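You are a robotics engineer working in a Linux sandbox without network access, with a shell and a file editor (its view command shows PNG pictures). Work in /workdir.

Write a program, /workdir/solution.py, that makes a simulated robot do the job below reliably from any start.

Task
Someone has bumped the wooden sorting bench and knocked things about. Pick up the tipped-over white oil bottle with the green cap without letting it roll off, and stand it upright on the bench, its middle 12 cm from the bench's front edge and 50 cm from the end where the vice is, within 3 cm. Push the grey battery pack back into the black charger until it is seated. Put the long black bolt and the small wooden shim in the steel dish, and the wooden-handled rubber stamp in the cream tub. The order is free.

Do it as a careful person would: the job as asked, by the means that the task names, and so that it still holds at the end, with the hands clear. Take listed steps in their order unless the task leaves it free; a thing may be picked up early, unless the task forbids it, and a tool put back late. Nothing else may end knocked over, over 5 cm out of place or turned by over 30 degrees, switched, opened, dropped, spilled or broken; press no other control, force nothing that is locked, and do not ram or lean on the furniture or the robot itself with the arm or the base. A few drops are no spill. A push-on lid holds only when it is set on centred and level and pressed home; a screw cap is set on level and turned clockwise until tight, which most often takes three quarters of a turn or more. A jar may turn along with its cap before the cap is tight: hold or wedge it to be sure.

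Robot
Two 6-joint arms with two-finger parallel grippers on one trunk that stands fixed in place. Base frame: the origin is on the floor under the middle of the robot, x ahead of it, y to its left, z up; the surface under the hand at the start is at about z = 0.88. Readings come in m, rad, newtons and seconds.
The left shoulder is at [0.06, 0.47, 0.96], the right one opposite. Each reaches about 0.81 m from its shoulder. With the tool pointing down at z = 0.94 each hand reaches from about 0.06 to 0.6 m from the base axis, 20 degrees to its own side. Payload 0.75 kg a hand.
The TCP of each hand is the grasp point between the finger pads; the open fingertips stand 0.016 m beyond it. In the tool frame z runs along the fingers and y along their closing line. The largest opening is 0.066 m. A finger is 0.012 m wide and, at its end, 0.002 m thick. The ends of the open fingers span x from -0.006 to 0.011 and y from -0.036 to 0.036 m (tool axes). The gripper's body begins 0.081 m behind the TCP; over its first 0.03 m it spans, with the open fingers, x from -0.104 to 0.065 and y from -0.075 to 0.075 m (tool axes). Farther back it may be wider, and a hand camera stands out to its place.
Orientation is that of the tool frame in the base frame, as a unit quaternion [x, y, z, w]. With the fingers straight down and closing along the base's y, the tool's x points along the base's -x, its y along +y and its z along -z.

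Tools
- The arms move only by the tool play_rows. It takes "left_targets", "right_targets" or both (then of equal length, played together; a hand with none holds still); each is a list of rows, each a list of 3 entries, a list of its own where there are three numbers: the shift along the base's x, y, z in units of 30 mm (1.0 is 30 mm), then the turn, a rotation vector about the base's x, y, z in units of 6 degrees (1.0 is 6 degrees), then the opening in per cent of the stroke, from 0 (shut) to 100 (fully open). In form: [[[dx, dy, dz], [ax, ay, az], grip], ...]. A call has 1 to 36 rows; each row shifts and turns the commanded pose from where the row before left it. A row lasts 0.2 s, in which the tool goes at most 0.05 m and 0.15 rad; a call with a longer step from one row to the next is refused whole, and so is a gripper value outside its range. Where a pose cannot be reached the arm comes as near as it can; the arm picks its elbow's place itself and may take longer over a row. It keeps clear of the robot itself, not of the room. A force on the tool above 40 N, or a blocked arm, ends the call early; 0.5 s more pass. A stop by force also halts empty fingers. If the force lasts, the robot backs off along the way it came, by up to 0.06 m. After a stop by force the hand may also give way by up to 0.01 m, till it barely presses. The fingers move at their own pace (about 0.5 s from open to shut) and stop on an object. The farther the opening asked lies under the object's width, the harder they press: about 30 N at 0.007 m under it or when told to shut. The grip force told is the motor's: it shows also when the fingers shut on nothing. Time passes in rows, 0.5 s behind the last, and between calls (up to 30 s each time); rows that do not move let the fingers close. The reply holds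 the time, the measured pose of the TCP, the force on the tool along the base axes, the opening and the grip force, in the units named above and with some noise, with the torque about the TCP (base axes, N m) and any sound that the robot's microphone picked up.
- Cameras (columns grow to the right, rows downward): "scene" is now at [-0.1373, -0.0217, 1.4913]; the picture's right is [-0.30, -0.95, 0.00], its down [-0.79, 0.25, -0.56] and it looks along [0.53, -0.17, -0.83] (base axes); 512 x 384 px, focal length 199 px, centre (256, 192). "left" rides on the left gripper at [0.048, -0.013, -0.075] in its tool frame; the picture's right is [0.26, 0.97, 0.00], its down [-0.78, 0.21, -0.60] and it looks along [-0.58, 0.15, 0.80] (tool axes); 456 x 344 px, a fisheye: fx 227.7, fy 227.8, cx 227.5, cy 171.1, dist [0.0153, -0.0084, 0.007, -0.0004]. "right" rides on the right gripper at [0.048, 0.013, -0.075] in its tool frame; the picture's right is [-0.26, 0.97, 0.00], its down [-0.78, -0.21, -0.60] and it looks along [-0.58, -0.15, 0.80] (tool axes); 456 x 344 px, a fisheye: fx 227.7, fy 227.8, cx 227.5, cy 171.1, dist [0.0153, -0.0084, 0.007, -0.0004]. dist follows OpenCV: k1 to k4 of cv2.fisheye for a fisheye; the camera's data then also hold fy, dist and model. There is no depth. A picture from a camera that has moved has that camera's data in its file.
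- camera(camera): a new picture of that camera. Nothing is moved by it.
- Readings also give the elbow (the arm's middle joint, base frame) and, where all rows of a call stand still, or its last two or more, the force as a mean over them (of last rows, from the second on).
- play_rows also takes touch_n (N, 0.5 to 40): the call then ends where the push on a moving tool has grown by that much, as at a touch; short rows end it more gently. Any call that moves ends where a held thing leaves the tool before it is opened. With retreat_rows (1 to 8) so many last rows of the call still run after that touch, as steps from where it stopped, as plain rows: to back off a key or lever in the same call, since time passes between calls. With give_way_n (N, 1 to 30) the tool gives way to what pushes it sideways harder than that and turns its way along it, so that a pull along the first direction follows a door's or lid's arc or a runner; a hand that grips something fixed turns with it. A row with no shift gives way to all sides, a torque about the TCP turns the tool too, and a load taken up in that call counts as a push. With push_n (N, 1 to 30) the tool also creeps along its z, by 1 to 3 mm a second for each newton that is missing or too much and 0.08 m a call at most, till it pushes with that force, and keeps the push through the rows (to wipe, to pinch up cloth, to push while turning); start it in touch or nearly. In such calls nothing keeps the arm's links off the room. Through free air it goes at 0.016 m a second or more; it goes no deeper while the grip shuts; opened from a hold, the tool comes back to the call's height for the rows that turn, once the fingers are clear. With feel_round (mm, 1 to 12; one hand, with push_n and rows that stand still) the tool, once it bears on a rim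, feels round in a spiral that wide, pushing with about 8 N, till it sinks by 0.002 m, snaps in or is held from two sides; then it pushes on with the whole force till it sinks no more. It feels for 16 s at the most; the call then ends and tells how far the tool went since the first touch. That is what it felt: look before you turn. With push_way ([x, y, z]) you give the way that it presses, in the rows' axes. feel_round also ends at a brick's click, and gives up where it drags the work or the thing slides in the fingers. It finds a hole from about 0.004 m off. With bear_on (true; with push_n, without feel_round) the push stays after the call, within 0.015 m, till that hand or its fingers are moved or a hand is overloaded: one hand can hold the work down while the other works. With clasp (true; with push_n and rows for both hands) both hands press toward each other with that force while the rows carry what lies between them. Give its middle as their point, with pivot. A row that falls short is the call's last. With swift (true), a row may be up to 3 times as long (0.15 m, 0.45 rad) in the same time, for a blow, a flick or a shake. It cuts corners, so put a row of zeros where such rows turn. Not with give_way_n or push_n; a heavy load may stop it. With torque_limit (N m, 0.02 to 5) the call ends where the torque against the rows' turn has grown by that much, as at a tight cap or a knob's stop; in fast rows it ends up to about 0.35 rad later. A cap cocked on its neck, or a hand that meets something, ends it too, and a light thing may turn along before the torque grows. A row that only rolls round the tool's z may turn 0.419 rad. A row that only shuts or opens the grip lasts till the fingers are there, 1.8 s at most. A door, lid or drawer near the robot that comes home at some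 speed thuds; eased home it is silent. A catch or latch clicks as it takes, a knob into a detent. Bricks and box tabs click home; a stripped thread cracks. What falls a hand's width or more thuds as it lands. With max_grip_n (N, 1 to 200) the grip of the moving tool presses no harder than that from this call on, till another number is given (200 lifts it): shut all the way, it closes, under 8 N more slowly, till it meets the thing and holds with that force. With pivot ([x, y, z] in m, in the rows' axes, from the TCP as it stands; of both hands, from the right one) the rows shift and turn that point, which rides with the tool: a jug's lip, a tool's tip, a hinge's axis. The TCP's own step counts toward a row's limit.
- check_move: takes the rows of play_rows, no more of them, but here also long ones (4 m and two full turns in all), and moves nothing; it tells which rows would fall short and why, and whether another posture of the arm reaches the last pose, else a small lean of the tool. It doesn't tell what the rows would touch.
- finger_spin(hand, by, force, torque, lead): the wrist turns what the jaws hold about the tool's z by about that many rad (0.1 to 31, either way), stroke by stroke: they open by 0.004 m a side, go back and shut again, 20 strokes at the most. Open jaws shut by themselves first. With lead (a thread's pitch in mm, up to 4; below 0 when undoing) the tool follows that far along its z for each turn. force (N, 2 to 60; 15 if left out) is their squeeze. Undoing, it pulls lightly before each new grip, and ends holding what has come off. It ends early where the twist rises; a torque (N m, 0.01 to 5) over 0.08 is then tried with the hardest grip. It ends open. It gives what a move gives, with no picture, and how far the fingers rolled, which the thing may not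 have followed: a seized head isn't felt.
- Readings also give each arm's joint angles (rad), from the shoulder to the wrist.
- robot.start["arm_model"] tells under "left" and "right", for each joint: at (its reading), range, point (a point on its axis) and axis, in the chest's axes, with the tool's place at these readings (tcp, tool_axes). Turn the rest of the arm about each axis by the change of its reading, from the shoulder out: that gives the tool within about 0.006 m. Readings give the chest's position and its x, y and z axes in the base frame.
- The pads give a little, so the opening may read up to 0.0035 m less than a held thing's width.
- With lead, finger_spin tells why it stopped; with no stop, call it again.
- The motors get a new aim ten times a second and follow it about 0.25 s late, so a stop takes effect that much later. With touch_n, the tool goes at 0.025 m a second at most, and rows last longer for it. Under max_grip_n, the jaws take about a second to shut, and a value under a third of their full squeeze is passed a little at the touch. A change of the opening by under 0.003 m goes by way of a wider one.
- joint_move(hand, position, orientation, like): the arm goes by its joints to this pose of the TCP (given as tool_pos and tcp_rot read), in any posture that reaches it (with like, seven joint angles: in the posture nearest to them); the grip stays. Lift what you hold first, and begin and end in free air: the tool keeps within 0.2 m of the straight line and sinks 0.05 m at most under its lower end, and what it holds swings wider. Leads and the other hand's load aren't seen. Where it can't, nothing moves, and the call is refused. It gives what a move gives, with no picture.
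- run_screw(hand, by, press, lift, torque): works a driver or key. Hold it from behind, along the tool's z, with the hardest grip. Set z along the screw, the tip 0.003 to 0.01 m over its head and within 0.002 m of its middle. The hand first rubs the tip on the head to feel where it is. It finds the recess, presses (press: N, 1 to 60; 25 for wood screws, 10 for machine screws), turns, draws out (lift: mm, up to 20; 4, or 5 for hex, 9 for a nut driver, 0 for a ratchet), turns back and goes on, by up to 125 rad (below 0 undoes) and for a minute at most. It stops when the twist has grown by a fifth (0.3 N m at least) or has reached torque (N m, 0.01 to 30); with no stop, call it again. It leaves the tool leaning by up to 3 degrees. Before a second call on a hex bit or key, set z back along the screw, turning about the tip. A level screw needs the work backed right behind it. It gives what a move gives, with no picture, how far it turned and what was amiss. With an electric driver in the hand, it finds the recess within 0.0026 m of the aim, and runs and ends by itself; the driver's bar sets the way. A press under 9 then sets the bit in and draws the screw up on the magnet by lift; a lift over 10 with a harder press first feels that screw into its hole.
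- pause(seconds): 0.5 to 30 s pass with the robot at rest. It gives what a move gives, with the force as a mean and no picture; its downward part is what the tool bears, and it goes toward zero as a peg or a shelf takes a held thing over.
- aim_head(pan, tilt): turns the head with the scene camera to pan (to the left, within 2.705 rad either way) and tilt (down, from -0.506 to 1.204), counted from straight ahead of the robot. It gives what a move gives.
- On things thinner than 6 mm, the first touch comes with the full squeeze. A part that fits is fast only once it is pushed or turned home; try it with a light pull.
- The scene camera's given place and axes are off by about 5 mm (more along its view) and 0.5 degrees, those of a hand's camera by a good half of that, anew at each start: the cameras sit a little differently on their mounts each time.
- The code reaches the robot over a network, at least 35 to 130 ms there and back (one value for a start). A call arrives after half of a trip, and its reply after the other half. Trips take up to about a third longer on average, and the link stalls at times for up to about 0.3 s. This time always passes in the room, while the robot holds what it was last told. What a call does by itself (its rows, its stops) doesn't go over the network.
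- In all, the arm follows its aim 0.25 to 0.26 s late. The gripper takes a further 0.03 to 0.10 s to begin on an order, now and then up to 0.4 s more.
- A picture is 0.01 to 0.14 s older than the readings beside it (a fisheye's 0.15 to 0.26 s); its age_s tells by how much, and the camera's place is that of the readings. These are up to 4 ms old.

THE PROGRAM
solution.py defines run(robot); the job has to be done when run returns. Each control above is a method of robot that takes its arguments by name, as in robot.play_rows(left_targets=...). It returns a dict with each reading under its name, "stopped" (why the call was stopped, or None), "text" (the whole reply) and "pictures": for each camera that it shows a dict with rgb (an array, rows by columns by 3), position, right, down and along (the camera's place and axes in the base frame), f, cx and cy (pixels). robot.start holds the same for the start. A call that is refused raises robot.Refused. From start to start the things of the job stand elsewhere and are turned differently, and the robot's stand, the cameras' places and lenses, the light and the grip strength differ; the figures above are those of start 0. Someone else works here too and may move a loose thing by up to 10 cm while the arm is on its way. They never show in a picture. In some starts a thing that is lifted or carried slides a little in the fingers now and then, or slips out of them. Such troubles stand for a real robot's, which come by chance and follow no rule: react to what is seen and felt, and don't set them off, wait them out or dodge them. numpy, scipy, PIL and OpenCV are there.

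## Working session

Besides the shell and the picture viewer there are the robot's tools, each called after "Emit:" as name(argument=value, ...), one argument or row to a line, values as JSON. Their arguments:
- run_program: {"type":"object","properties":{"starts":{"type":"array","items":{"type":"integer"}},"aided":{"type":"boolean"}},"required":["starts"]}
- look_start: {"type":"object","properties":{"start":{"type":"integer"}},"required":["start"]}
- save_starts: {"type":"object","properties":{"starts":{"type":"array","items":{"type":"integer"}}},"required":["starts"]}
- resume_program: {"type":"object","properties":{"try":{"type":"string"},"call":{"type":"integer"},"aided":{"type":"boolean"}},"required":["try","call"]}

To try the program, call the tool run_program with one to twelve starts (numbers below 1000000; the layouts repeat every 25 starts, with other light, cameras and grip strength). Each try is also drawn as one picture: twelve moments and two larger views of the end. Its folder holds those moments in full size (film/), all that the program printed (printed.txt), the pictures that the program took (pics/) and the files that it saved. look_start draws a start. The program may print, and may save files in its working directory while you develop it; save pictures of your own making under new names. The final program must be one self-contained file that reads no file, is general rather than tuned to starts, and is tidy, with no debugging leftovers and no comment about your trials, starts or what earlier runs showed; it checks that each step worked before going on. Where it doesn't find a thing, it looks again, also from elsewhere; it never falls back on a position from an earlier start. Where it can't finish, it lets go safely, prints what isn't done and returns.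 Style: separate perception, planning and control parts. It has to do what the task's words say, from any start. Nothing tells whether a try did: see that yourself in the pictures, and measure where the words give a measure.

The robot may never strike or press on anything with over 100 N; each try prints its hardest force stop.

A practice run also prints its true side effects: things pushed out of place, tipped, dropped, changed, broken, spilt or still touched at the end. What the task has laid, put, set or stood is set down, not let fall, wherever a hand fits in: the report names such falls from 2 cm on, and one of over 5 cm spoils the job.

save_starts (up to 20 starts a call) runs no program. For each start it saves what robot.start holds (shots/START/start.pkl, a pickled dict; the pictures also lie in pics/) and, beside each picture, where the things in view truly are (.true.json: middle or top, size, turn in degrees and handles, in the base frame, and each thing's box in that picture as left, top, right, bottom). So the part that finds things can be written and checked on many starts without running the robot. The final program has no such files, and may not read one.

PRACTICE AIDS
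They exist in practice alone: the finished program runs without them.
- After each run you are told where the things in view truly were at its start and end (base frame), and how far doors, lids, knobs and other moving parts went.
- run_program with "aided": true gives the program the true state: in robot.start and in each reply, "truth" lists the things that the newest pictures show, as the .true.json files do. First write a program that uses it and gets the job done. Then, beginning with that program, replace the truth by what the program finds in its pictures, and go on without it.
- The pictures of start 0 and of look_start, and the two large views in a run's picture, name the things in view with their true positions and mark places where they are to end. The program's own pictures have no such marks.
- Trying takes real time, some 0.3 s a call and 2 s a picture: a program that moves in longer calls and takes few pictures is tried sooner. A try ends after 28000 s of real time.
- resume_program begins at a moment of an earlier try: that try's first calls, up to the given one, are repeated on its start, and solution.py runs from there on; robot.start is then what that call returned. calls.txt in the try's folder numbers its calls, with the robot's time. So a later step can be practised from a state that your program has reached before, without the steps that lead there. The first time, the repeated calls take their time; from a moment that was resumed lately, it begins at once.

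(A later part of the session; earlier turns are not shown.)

```bash
cd /workdir; ls -la . src dev; wc -l src/*; cat src/p0_head.py src/p1_geometry.py
```

```text
.:
total 112
drwxr-xr-x  9 agent agent  4096 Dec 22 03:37 .
drwxr-xr-x 22 root  root   4096 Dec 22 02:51 ..
drwxr-xr-x  2 agent agent  4096 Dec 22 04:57 dev
drwxr-xr-x  2 agent agent  4096 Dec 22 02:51 pics
drwxr-xr-x 31 agent agent  4096 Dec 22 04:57 runs
drwxr-xr-x 42 agent agent  4096 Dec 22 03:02 shots
-rw-r--r--  1 agent agent 70555 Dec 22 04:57 solution.py
drwxr-xr-x  2 agent agent  4096 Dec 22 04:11 src
drwxr-xr-x  3 agent agent  4096 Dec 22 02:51 start0
drwxr-xr-x  2 agent agent  4096 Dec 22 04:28 tmp
-rw-r--r--  1 agent agent   196 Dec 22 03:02 tools_view.py

dev:
total 148
drwxr-xr-x 2 agent agent 4096 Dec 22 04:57 .
drwxr-xr-x 9 agent agent 4096 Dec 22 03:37 ..
-rw-r--r-- 1 agent agent 1167 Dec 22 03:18 an1.py
-rw-r--r-- 1 agent agent 2840 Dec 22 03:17 an2.py
-rw-r--r-- 1 agent agent  636 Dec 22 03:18 an3.py
-rw-r--r-- 1 agent agent 1215 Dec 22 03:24 an4.py
-rw-r--r-- 1 agent agent 1007 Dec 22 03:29 an5.py
-rw-r--r-- 1 agent agent  971 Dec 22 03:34 an6.py
-rw-r--r-- 1 agent agent 6266 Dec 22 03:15 ba0.py
-rw-r--r-- 1 agent agent 2118 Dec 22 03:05 base.py
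-rw-r--r-- 1 agent agent  885 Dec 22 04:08 boot.py
-rw-r--r-- 1 agent agent   99 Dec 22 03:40 build.py
-rw-r--r-- 1 agent agent 2387 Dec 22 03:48 carve.py
-rw-r--r-- 1 agent agent 1410 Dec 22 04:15 colours.py
-rw-r--r-- 1 agent agent 3215 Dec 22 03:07 core0.py
-rw-r--r-- 1 agent agent  502 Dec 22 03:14 data.py
-rw-r--r-- 1 agent agent 1282 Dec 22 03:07 ex1.py
-rw-r--r-- 1 agent agent 1590 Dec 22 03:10 ex2.py
-rw-r--r-- 1 agent agent  908 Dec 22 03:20 ex3.py
-rw-r--r-- 1 agent agent 1924 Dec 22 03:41 ex4.py
-rw-r--r-- 1 agent agent 1917 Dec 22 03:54 ex5.py
-rw-r--r-- 1 agent agent  965 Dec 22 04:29 ex6.py
-rw-r--r-- 1 agent agent 1185 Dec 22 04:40 ex7.py
-rw-r--r-- 1 agent agent 1072 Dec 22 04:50 ex8.py
-rw-r--r-- 1 agent agent 1997 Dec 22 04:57 ex9.py
-rw-r--r-- 1 agent agent 2191 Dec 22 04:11 lib.py
-rw-r--r-- 1 agent agent  870 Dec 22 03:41 log.py
-rw-r--r-- 1 agent agent 1826 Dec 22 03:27 meas.py
-rw-r--r-- 1 agent agent  516 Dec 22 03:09 mont.py
-rw-r--r-- 1 agent agent 4603 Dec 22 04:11 shapes.py
-rw-r--r-- 1 agent agent 1271 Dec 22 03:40 t1.py
-rw-r--r-- 1 agent agent 1004 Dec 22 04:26 t_search.py
-rw-r--r-- 1 agent agent  473 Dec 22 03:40 tmp_models.py
-rw-r--r-- 1 agent agent 2407 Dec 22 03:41 tmp_plan.py
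-rw-r--r-- 1 agent agent  953 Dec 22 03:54 truthpose.py

src:
total 96
drwxr-xr-x 2 agent agent  4096 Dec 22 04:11 .
drwxr-xr-x 9 agent agent  4096 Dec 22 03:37 ..
-rw-r--r-- 1 agent agent   514 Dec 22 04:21 p0_head.py
-rw-r--r-- 1 agent agent  8495 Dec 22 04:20 p1_geometry.py
-rw-r--r-- 1 agent agent 11349 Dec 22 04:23 p2a_solids.py
-rw-r--r-- 1 agent agent  2800 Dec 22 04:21 p2b_things.py
-rw-r--r-- 1 agent agent 17466 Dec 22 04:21 p3a_calibration.py
-rw-r--r-- 1 agent agent 13234 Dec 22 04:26 p3b_fit.py
-rw-r--r-- 1 agent agent  8343 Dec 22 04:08 p4a_paths.py
-rw-r--r-- 1 agent agent  6341 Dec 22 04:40 p5_control.py
   15 src/p0_head.py
  205 src/p1_geometry.py
  208 src/p2a_solids.py
   38 src/p2b_things.py
  334 src/p3a_calibration.py
  237 src/p3b_fit.py
  150 src/p4a_paths.py
  128 src/p5_control.py
 1315 total
"""Tidy the sorting bench: stand the oil bottle up, seat the battery, put three loose things away.

The file has five parts: geometry, models, perception, planning and control, and then the job.
Lengths are in metres and angles in radians unless a name says otherwise; poses are 4 x 4 matrices.
"""
import itertools
from dataclasses import dataclass, field

import cv2
import numpy as np
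from scipy import fft
from scipy.spatial import ConvexHull
from scipy.spatial.transform import Rotation

cv2.setNumThreads(1)
# ======================================================================================
# Geometry
# ======================================================================================

X, Y, Z = 0, 1, 2
UP = np.array([0.0, 0.0, 1.0])


def turn(axis, angle):
    """Rotation matrices about a coordinate axis; the angle may be an array."""
    i, j = (axis + 1) % 3, (axis + 2) % 3
    R = np.zeros(np.shape(angle) + (3, 3))
    R[..., axis, axis] = 1
    R[..., i, i] = R[..., j, j] = np.cos(angle)
    R[..., j, i] = np.sin(angle)
    R[..., i, j] = -np.sin(angle)
    return R


def pose(R=np.eye(3), p=(0, 0, 0)):
    R, p = np.asarray(R, float), np.asarray(p, float)
    T = np.zeros(np.broadcast_shapes(R.shape[:-2], p.shape[:-1]) + (4, 4))
    T[..., :3, :3], T[..., :3, 3], T[..., 3, 3] = R, p, 1
    return T


def inverse(T):
    R = np.swapaxes(T[..., :3, :3], -1, -2)
    return pose(R, -(R @ T[..., :3, 3:])[..., 0])


def apply(T, points):
    """Points (n, 3) as placed by one pose, or by each of a batch of poses."""
    points = np.asarray(points, float)
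    if T.ndim == 2:
        return points @ T[:3, :3].T + T[:3, 3]
    return points @ np.swapaxes(T[..., :3, :3], -1, -2) + T[..., None, :3, 3]


def shifted(T, shift):
    return pose(T[..., :3, :3], T[..., :3, 3] + shift)


def nudged(T, step):
    """The pose shifted by step[:3] and turned about its own origin by the rotation vector step[3:]."""
    step = np.asarray(step, float)
    return pose(Rotation.from_rotvec(step[..., 3:]).as_matrix() @ T[..., :3, :3], T[..., :3, 3] + step[..., :3])


def difference(A, B):
    """The step that nudges B into A."""
    R = A[..., :3, :3] @ np.swapaxes(B[..., :3, :3], -1, -2)
    return np.concatenate([A[..., :3, 3] - B[..., :3, 3], Rotation.from_matrix(R).as_rotvec()], -1)


def length(v):
    return np.linalg.norm(v, axis=-1)


def unit(v):
    return v / (length(v)[..., None] + 1e-12)


def attitude(heading, tilt, roll=0.0):
    """Tool axes for fingers that point down, leant outward by tilt and sideways by roll."""
    return turn(Z, heading) @ turn(Y, np.pi - np.asarray(tilt)) @ turn(X, roll)


def grid(*axes):
    """Every combination of the given values, as one flat array for each axis."""
    return [a.ravel() for a in np.meshgrid(*axes, indexing='ij')]


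def sample(image, pixels, blend=cv2.INTER_LINEAR):
    """Image values at the given pixels; zero outside the picture."""
    flat = np.asarray(pixels, np.float32).reshape(-1, 2)
    padded = np.pad(flat, ((0, -len(flat) % 1024 or 1024 * (len(flat) == 0)), (0, 0))).reshape(-1, 1024, 2)
    values = cv2.remap(image, padded, None, blend)
    return values.reshape((-1,) + image.shape[2:])[:len(flat)].reshape(pixels.shape[:-1] + image.shape[2:])


class Kinematics:
    """One arm's joint readings, and where they truly put its tool and its camera.

    error holds what calibration finds: six joint offsets, then a nudge of the camera on its mount,
    then a nudge of the shoulder.
    """

    LOW = np.array([-3.05, -1.81, 0.20, -3.05, -1.83, -3.05])
    HIGH = np.array([3.05, 1.22, 3.10, 3.05, 2.19, 3.05])
    UPPER_ARM, FOREARM, HAND = np.array([0.06, 0, 0.3]), 0.3, 0.2
    ERROR_SPREAD = np.array([0.04, 0.02, 0.02, 0.06, 0.03, 0.06] + [0.003] * 3 + [0.005] * 3
                            + [0.003] * 3 + [0.005] * 3)

    def __init__(self, side, start):
        self.side = side
        self.sign = 1 if side == 'left' else -1
        self.shoulder = np.array([0.06, 0.47 * self.sign, 0.96])
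        self.error = np.zeros(18)
        self.mount = inverse(self.nominal(self.read(start))) @ given_pose(start['pictures'][side])

    def read(self, reply):
        q = np.array(reply[self.side + '_joint angles'])[[0, 1, 3, 4, 5, 6]]
        return q * [-1, 1, 1, -1, 1, -1] if self.side == 'left' else q

    def links(self, q):
        """Elbow, wrist and tool pose, counted from the shoulder."""
        R = turn(Z, q[..., 0]) @ turn(Y, q[..., 1])
        elbow = R @ self.UPPER_ARM
        R = R @ turn(Y, q[..., 2])
        wrist = elbow + self.FOREARM * R[..., Z]
        R = R @ turn(Z, q[..., 3]) @ turn(Y, q[..., 4]) @ turn(Z, q[..., 5])
        return elbow, wrist, pose(R, wrist + self.HAND * R[..., Z])

    def spine(self, q):
        """Centres and radii of spheres that hold the upper arm and the forearm."""
        q = q + self.error[:6]
        elbow, wrist, _ = self.links(q)
        knee = (turn(Z, q[..., 0]) @ turn(Y, q[..., 1]))[..., Z] * self.UPPER_ARM[Z]
        centres = np.concatenate([np.linspace(0.3 * knee, knee, 10, axis=-2), np.linspace(elbow, wrist, 13, axis=-2)], -2)
        return centres + self.shoulder, np.r_[[0.022] * 9, 0.03, [0.032] * 13]

    def base(self, error):
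        return nudged(pose(p=self.shoulder), error[12:])

    def nominal(self, q):
        """The tool's pose as the robot itself reckons it."""
        return shifted(self.links(q)[2], self.shoulder)

    def tool(self, q, error=None):
        error = self.error if error is None else error
        return self.base(error) @ self.links(q + error[:6])[2]

    def lens(self, error=None):
        """The camera's pose in the tool frame."""
        return nudged(self.mount, (self.error if error is None else error)[6:12])

    def camera(self, q, error=None):
        return self.tool(q, error) @ self.lens(error)

    def joints(self, T, reach=None):
        """Readings that bring the tool to T: NaN where it is out of reach.

        With reach, a wrist that would lie farther than that from the shoulder is drawn in instead.
        """
        T = inverse(self.base(self.error)) @ T
        R = T[..., :3, :3]
        wrist = T[..., :3, 3] - self.HAND * R[..., Z]
        out, up = np.hypot(wrist[..., X], wrist[..., Y]), wrist[..., Z]
        if reach is not None:
            out = np.minimum(out, np.sqrt(np.maximum(reach ** 2 - up ** 2, 0)))
        a, b, crank = length(self.UPPER_ARM), self.FOREARM, np.arctan2(*self.UPPER_ARM[[X, Z]])
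        cosine = (out ** 2 + up ** 2 - a * a - b * b) / (2 * a * b)
        bend = np.arccos(np.clip(cosine, -1, 1))
        waist = np.arctan2(wrist[..., Y], wrist[..., X])
        shoulder = np.arctan2(out, up) - np.arctan2(b * np.sin(bend), a + b * np.cos(bend)) - crank
        M = np.swapaxes(turn(Z, waist) @ turn(Y, shoulder + bend + crank), -1, -2) @ R
        q = np.stack([waist, shoulder, bend + crank, np.arctan2(M[..., 1, 2], M[..., 0, 2]),
                      np.arccos(np.clip(M[..., 2, 2], -1, 1)), np.arctan2(M[..., 2, 1], -M[..., 2, 0])], -1)
        return np.where((np.abs(cosine) <= 1)[..., None], q - self.error[:6], np.nan)

    def freedom(self, q):
        """How far a posture is from joint limits, a straight elbow and a straight wrist; below 0 it is unfit."""
        margins = np.concatenate([q - self.LOW - 0.08, self.HIGH - 0.08 - q, q[..., 2:3] - 0.42,
                                  q[..., 4:5] - 0.25, 1.75 - np.abs(q[..., 3:4])], -1)
        return np.nan_to_num(margins.min(-1), nan=-1.0)

    def bearing(self, point):
        return np.arctan2(point[..., Y] - self.shoulder[Y], point[..., X] - self.shoulder[X])


def given_pose(picture):
    """The camera pose that comes with a picture."""
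    u, _, vt = np.linalg.svd(np.array([picture['right'], picture['down'], picture['along']], float).T)
    return pose(u @ vt, picture['position'])


class Camera:
    """A pinhole or fisheye lens at a pose."""

    def __init__(self, picture, place):
        self.pose = place
        self.focal = np.array([picture['f'], picture.get('fy', picture['f'])], float)
        self.centre = np.array([picture['cx'], picture['cy']], float)
        self.fisheye = picture.get('dist')
        self.size = np.array(picture['rgb'].shape[1::-1])

    @property
    def position(self):
        return self.pose[:3, 3]

    def pixels(self, local):
        """Pixels of points given in the camera's own axes."""
        if self.fisheye is None:
            return local[..., :2] / np.maximum(local[..., 2:], 1e-6) * self.focal + self.centre
        off = np.hypot(local[..., 0], local[..., 1]) + 1e-12
        angle = np.arctan2(off, local[..., 2])
        stretch = 1 + angle ** 2 * np.polyval(self.fisheye[::-1], np.minimum(angle, 1.5) ** 2)
        return local[..., :2] * (angle * stretch / off)[..., None] * self.focal + self.centre

    def local(self, points):
        return (points - self.position) @ self.pose[:3, :3]

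    def project(self, points):
        return self.pixels(self.local(points))
```

```bash
cd /workdir; cat src/p2a_solids.py src/p2b_things.py
```

```text
# ======================================================================================
# Models: the shapes of the things, of the bench's fittings and of the gripper
# ======================================================================================

MM = 0.001
FAR = 0.06
MAX_GAP = 0.066
WOOD, WHITE, GREEN, ORANGE, OLIVE, BLACK, GREY, PLATE, CREAM, STEEL, SLATE, BLUE, OTHER = range(13)


class Solid:
    """A profile swept round a core rectangle: a box, a rounded block, a bowl or a body of revolution.

    The profile runs from the bottom outward and up, as (distance from the core, height, material of the
    surface from there on). The first and the last point are closed by flat faces. All sizes are in mm.
    """

    SPACING = 5 * MM

    def __init__(self, core, profile, at=(0, 0), underside=None):
        self.core, self.at = np.array(core) * MM, np.array([*at, 0]) * MM
        self.profile = np.array([p[:2] for p in profile]) * MM
        self.materials = [profile[0][2] if underside is None else underside] + [p[2] for p in profile]
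        self.corner = np.array([-FAR, self.profile[:, 1].min() - FAR])
        outline = np.vstack([[-1, self.profile[0, 1]], self.profile, [-1, self.profile[-1, 1]]])
        out, up = (np.arange(low, high + FAR, MM) for low, high in zip(self.corner, self.profile.max(0)))
        cells = np.stack(np.meshgrid(out, up), -1)
        nearest, inside = np.full(cells.shape[:2], FAR), np.zeros(cells.shape[:2], bool)
        for a, b in zip(outline, outline[1:]):
            along = np.clip((cells - a) @ (b - a) / ((b - a) @ (b - a)), 0, 1)
            nearest = np.minimum(nearest, length(cells - a - along[..., None] * (b - a)))
            if a[1] != b[1]:
                crossing = a[0] + (cells[..., 1] - a[1]) * (b[0] - a[0]) / (b[1] - a[1])
                inside ^= ((a[1] > cells[..., 1]) != (b[1] > cells[..., 1])) & (cells[..., 0] < crossing)
        self.table = (np.where(inside, -nearest, nearest) - FAR).astype(np.float32)

    def distance(self, points):
        """Signed distance to the surface, up to FAR."""
        dx, dy = (np.abs(points[..., i] - self.at[i]) - self.core[i] for i in (X, Y))
        out = np.hypot(np.maximum(dx, 0), np.maximum(dy, 0)) + np.clip(np.maximum(dx, dy), -FAR + MM, 0)
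        return sample(self.table, (np.stack([out, points[..., Z]], -1) - self.corner) / MM) + FAR

    def _ring(self):
        """Points round the core and the outward direction at each."""
        steps = int(np.clip(self.profile[:, 0].max() / 0.003 + 2, 2, 12))
        corners = self.core * [[1, 1], [-1, 1], [-1, -1], [1, -1], [1, 1]]
        ring = []
        for k, (here, ahead) in enumerate(zip(corners, corners[1:])):
            ring += [[*here, (k + i / steps) * np.pi / 2] for i in range(steps)]
            count = int(np.ceil(length(ahead - here) / self.SPACING))
            ring += [[*(here + (ahead - here) * i / count), (k + 1) * np.pi / 2] for i in range(count)]
        ring = np.array(ring)
        return ring[:, :2], np.c_[np.cos(ring[:, 2]), np.sin(ring[:, 2])]

    def mesh(self):
        """Vertices (levels, ring, 3), and the material of the band above each level."""
        knots = np.vstack([[0, self.profile[0, 1], 0], np.c_[self.profile, np.ones(len(self.profile))],
                           [0, self.profile[-1, 1], 0]])
        levels, materials = [], []
        for a, b, material in zip(knots, knots[1:], self.materials):
            count = int(np.ceil(length((b - a) * [1, 1, self.core.max()]) / self.SPACING))
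            levels += list(np.linspace(a, b, count, endpoint=False))
            materials += [material] * count
        out, up, scale = np.array(levels + [knots[-1]]).T[:, :, None, None]
        core, outward = self._ring()
        flat = scale * core + out * outward
        return np.concatenate([flat, np.broadcast_to(up, flat.shape[:2] + (1,))], -1) + self.at, np.array(materials)


def block(x, y, z):
    """A box between the given bounds, in mm."""
    return Solid([np.ptp(x) / 2 - 1, np.ptp(y) / 2 - 1], [(1, z[0], OTHER), (1, z[1], OTHER)], (np.mean(x), np.mean(y)))


def patch(half, at, height, around, material):
    """A flat rectangle of another material on a top face, in mm."""
    return Solid(np.subtract(half, 1), [(3.5, height - 0.6, around), (1, height, material)], at)


class Shape:
    """Solids that make up one body."""

    def __init__(self, *solids):
        self.solids = solids
        reach = [np.r_[s.core + s.profile[:, 0].max(), 0] for s in solids]
        low = np.min([s.at - r + UP * s.profile[:, 1].min() for s, r in zip(solids, reach)], 0)
        high = np.max([s.at + r + UP * s.profile[:, 1].max() for s, r in zip(solids, reach)], 0)
        self.middle, self.half = (low + high) / 2, (high - low) / 2

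    def distance(self, points):
        return np.min([solid.distance(points) for solid in self.solids], 0)


class Model(Shape):
    """A thing of the job: a shape with the faces and edges by which it is recognised.

    rests are the ways it can lie, as (axis, degrees) from upright; symmetry tells how many times it looks
    the same in a turn about its own z (0: always); marks are flat patches and recesses that only show;
    wobble is how far it may lean from a rest.
    """

    def __init__(self, *solids, marks=(), rests=((X, 0),), symmetry=1, wobble=0.015):
        super().__init__(*solids)
        self.symmetry = symmetry
        faces, edges = zip(*[self._features(*solid.mesh()) for solid in solids + tuple(marks)])
        faces, edges = np.vstack(faces), np.vstack(edges)
        faces = faces[(self.distance(faces[:, :3]) > -0.4 * MM) & (faces[:, 6] > 1e-8)]
        for mark in marks:
            faces = faces[(mark.distance(faces[:, :3]) > MM) | (faces[:, 7] == mark.materials[-1])]
        edges = edges[(self.distance(edges[:, :3]) > -0.4 * MM) & (length(edges[:, 3:6]) > 0.3 * MM)]
        self.face_points, self.face_normals, self.face_areas = faces[:, :3], faces[:, 3:6], faces[:, 6]
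        self.face_materials = faces[:, 7].astype(int)
        self.edge_points, self.edge_ways = edges[:, :3], edges[:, 3:6]
        self.edge_normals, self.edge_inward = edges[:, 6:12].reshape(-1, 2, 3), edges[:, 12:18].reshape(-1, 2, 3)
        self.edge_materials = edges[:, 18:].astype(int)
        ridge = (self.edge_normals.prod(1).sum(-1) < 0.6) & ((self.edge_inward[:, 0] * self.edge_normals[:, 1]).sum(-1) < 0)
        self.edge_marked = ridge | (edges[:, 18] != edges[:, 19])
        vertices = np.vstack([solid.mesh()[0].reshape(-1, 3) for solid in solids])
        hull = ConvexHull(vertices)
        self.hull, self.walls = vertices[hull.vertices], np.unique(hull.equations.round(4), axis=0)
        self.points = thinned(vertices, 4 * MM)
        self.rests = [self.resting(turn(axis, np.radians(angle))) for axis, angle in rests]
        self.hollow = self.distance(self.middle[None])[0] > 0.01
        self.unrest = np.diag(1 / np.array([0.02, 0.02, wobble * 0.05, wobble, wobble, 0.4]) ** 2)

    def apart(self, A, B):
        """How far the thing's points lie from each other in two poses, counting what looks the same as the same."""
        corners = self.middle + np.vstack([np.diag(self.half), -np.diag(self.half)])
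        if not self.symmetry:
            corners = corners[[2, 5]]
        twins = pose(turn(Z, np.linspace(0, 2 * np.pi, self.symmetry or 1, endpoint=False)))
        return length(apply(A @ twins, corners) - apply(B, corners)).max(-1).min()

    def resting(self, R):
        """The pose with these axes that stands on z = 0 with its middle over the origin."""
        return pose(R, [*-(R @ self.middle)[:2], -(self.hull @ R[Z]).min()])

    @staticmethod
    def _features(v, materials):
        ahead = np.roll(v, -1, 1)
        centres = (v[:-1] + v[1:] + ahead[:-1] + ahead[1:]) / 4
        areas = np.cross(ahead[1:] - v[:-1], v[1:] - ahead[:-1]) / 2
        kinds = np.broadcast_to(materials[:, None, None], centres.shape[:2] + (1,))
        face = np.concatenate([centres, unit(areas), length(areas)[..., None], kinds], -1)

        def edges(a, b, f, g):
            middle = (a + b) / 2
            return np.concatenate([middle, b - a, f[..., 3:6], g[..., 3:6], f[..., :3] - middle, g[..., :3] - middle,
                                   f[..., 7:], g[..., 7:]], -1).reshape(-1, 20)

        return face.reshape(-1, 8), np.vstack([edges(v[1:-1], ahead[1:-1], face[:-1], face[1:]),
                                               edges(v[:-1], v[1:], np.roll(face, 1, 1), face)])


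def thinned(points, spacing):
    """The outermost point in each cell of a grid."""
    points = points[np.argsort(-length(points - points.mean(0)))]
    return points[np.unique(np.round(points / spacing).astype(int), axis=0, return_index=True)[1]]


def box_points(a, b, spacing):
    """Points on the faces of the body between two rectangles, each (x from, x to, y from, y to, z) in mm."""
    a, b = np.array(a) * MM, np.array(b) * MM
    points = []
    for x0, x1, y0, y1, z in np.linspace(a, b, int(abs(b[4] - a[4]) / spacing) + 2):
        x, y = grid(np.linspace(x0, x1, int((x1 - x0) / spacing) + 2), np.linspace(y0, y1, int((y1 - y0) / spacing) + 2))
        on_face = np.isin(x, [x0, x1]) | np.isin(y, [y0, y1]) | (z in (a[4], b[4]))
        points.append(np.c_[x, y, np.full(len(x), z)][on_face])
    return np.vstack(points)


class Gripper:
    """The gripper in its tool frame. A finger's y counts from its pad."""

    FINGER = [(-1, 9, 0, 2.5, 16), (-8, 12.5, 0.5, 9, 0), (-21, 20, 4, 23, -30), (-29, 30, 6, 27, -48),
              (-23, 23, 6.5, 28, -60), (-23, 23, 6.5, 28, -73)]
    BODY = [((-24, 24, -76, 76, -73), (-24, 24, -76, 76, -98)), ((-42, 20, -22, 22, -87), (-42, 20, -22, 22, -133)),
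            ((-106, -90, -27, 27, -97), (-116, -42, -27, 27, -120)), ((-116, -42, -27, 27, -120), (-80, -42, -27, 27, -135)),
            ((-25, 25, -28, 28, -133), (-25, 25, -28, 28, -225))]
    CAMERA = ((24, 65, 0, 28, -71), (24, 65, 0, 28, -93))
    PAD = np.array([3, 0, 6]) * MM
    BODY_MARGIN = 5 * MM

    sections = [box_points(a, b, 5 * MM if a[4] > -20 else 9 * MM) for a, b in zip(FINGER, FINGER[1:])]
    body = np.vstack([box_points(a, b, 14 * MM) for a, b in BODY])

    @classmethod
    def fingers(cls, gap):
        """The convex sections of both fingers."""
        return [(section + [0, gap / 2, 0]) * [1, side, 1] for section in cls.sections for side in (1, -1)]

    @classmethod
    def points(cls, kin, gap):
        """Points on the whole gripper, and the extra room that each should keep."""
        fingers = np.vstack(cls.fingers(gap))
        body = np.vstack([cls.body, box_points(*cls.CAMERA, 10 * MM) * [1, -kin.sign, 1]])
        return np.vstack([fingers, body]), np.r_[np.zeros(len(fingers)), np.full(len(body), cls.BODY_MARGIN)]


def clear_pixels(camera, lens, gap):
    """The pixels of a hand camera that show the room: inside the lens's circle and beside the fingers."""
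    mask = np.zeros(camera.size[::-1], np.uint8)
    cv2.circle(mask, tuple(camera.centre.astype(int)), 246, 1, -1)
    mask[[0, -1]] = mask[:, [0, -1]] = 0
    for section in Gripper.fingers(gap):
        pixels = camera.pixels(apply(inverse(lens), section))
        cv2.fillConvexPoly(mask, cv2.convexHull(np.round(pixels).astype(np.int32)), 0)
    return cv2.erode(mask, np.ones((7, 7)))
MODELS = {
    'bottle': Model(Solid((0, 0), [(19, 0, WHITE), (22.8, 2.5, WHITE), (22.8, 65.3, GREEN), (22.8, 75.1, WHITE),
                                   (22.8, 80.2, WHITE), (18, 88.7, WHITE), (8.7, 103.7, WHITE), (8.7, 107.8, GREEN),
                                   (11.7, 110.4, GREEN), (11.7, 126.1, GREEN)]),
                    rests=[(X, 0), (X, 90)], symmetry=0),
    'stamp': Model(Solid((27.3, 11.2), [(2.5, 0, ORANGE), (2.5, 16, ORANGE), (1, 17.5, ORANGE)]),
                   Solid((0, 0), [(8.6, 17, ORANGE), (6.9, 27, ORANGE), (7.5, 37, ORANGE), (12.4, 49, ORANGE),
                                  (15.6, 58, ORANGE), (15.4, 65, ORANGE), (11.2, 72, ORANGE), (5, 75.8, ORANGE)]),
                   rests=[(X, 0), (X, 88), (Y, 108)], symmetry=2),
    'shim': Model(Solid((58.4, 5.4), [(0.5, 0, OLIVE), (0.5, 19.6, OLIVE)]), rests=[(X, 0), (X, 90)], symmetry=2),
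    'bolt': Model(Solid((0, 0), [(6, 0, BLACK), (6, 4.4, BLACK), (2.7, 4.4, BLACK), (2.7, 59.4, BLACK)]),
                  rests=[(X, 93.4)], symmetry=0),
    'battery': Model(Solid((10.9, 9.5), [(2.8, 0, BLACK), (2.8, 24, BLACK)]),
                     Solid((6.9, 4.3), [(11.8, 23.8, BLACK), (15.9, 29.4, BLACK), (17.9, 38.6, GREY), (18.6, 45, GREY),
                                        (17.6, 50.1, GREY), (14, 52.2, PLATE)]),
                     rests=[(X, 0), (X, 180), (X, 75), (Y, 74)], symmetry=2),
    'charger': Model(Solid((32.8, 56), [(5.5, 0, SLATE), (6.5, 42.5, SLATE), (2.3, 47.2, SLATE)]),
                     marks=[patch((28.2, 12.1), (0, -40.3), 47.2, SLATE, BLUE),
                            patch((16, 14.1), (0, 20), 47.2, SLATE, BLACK)],
                     rests=[(X, 0), (Y, 91), (Y, -91)], wobble=0.08),
    'tub': Model(Solid((22.4, 27.4), [(14.1, 0, CREAM), (17.8, 7.5, CREAM), (19.8, 58.5, CREAM), (17.3, 58.5, CREAM),
                                      (15, 3, CREAM)]), symmetry=2),
    'dish': Model(Solid((0, 0), [(60, 0, OTHER), (66, 8, OTHER), (72.5, 38, OTHER), (74.5, 40.5, STEEL),
                                 (70.5, 40.5, STEEL), (63.5, 9, STEEL), (58, 3, STEEL)]), symmetry=0),
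}

# What is built on the bench, in mm in the bench frame: x inward from the front edge, y along it from the vice's end.
FITTINGS = [Shape(block(*bounds)) for bounds in [
    ((-10, 138), (-210, -50), (0, 25)),  # foot of the vice
    ((-90, 108), (-200, -60), (-40, 125)),  # vice
    ((460, 620), (-415, 0), (0, 320)),  # drawer cabinet
    ((515, 620), (-1500, -490), (0, 110)),  # cable trunking
    ((480, 520), (-625, -575), (15, 90)),  # the charger's plug
    ((208, 432), (-940, -760), (0, 20)),  # scale
    ((20, 175), (-1090, -965), (0, 20)),  # ink pad
    ((60, 620), (-1500, -1085), (0, 200)),  # motor test rig
    ((610, 680), (-1500, 400), (0, 700)),  # wall
]]
```

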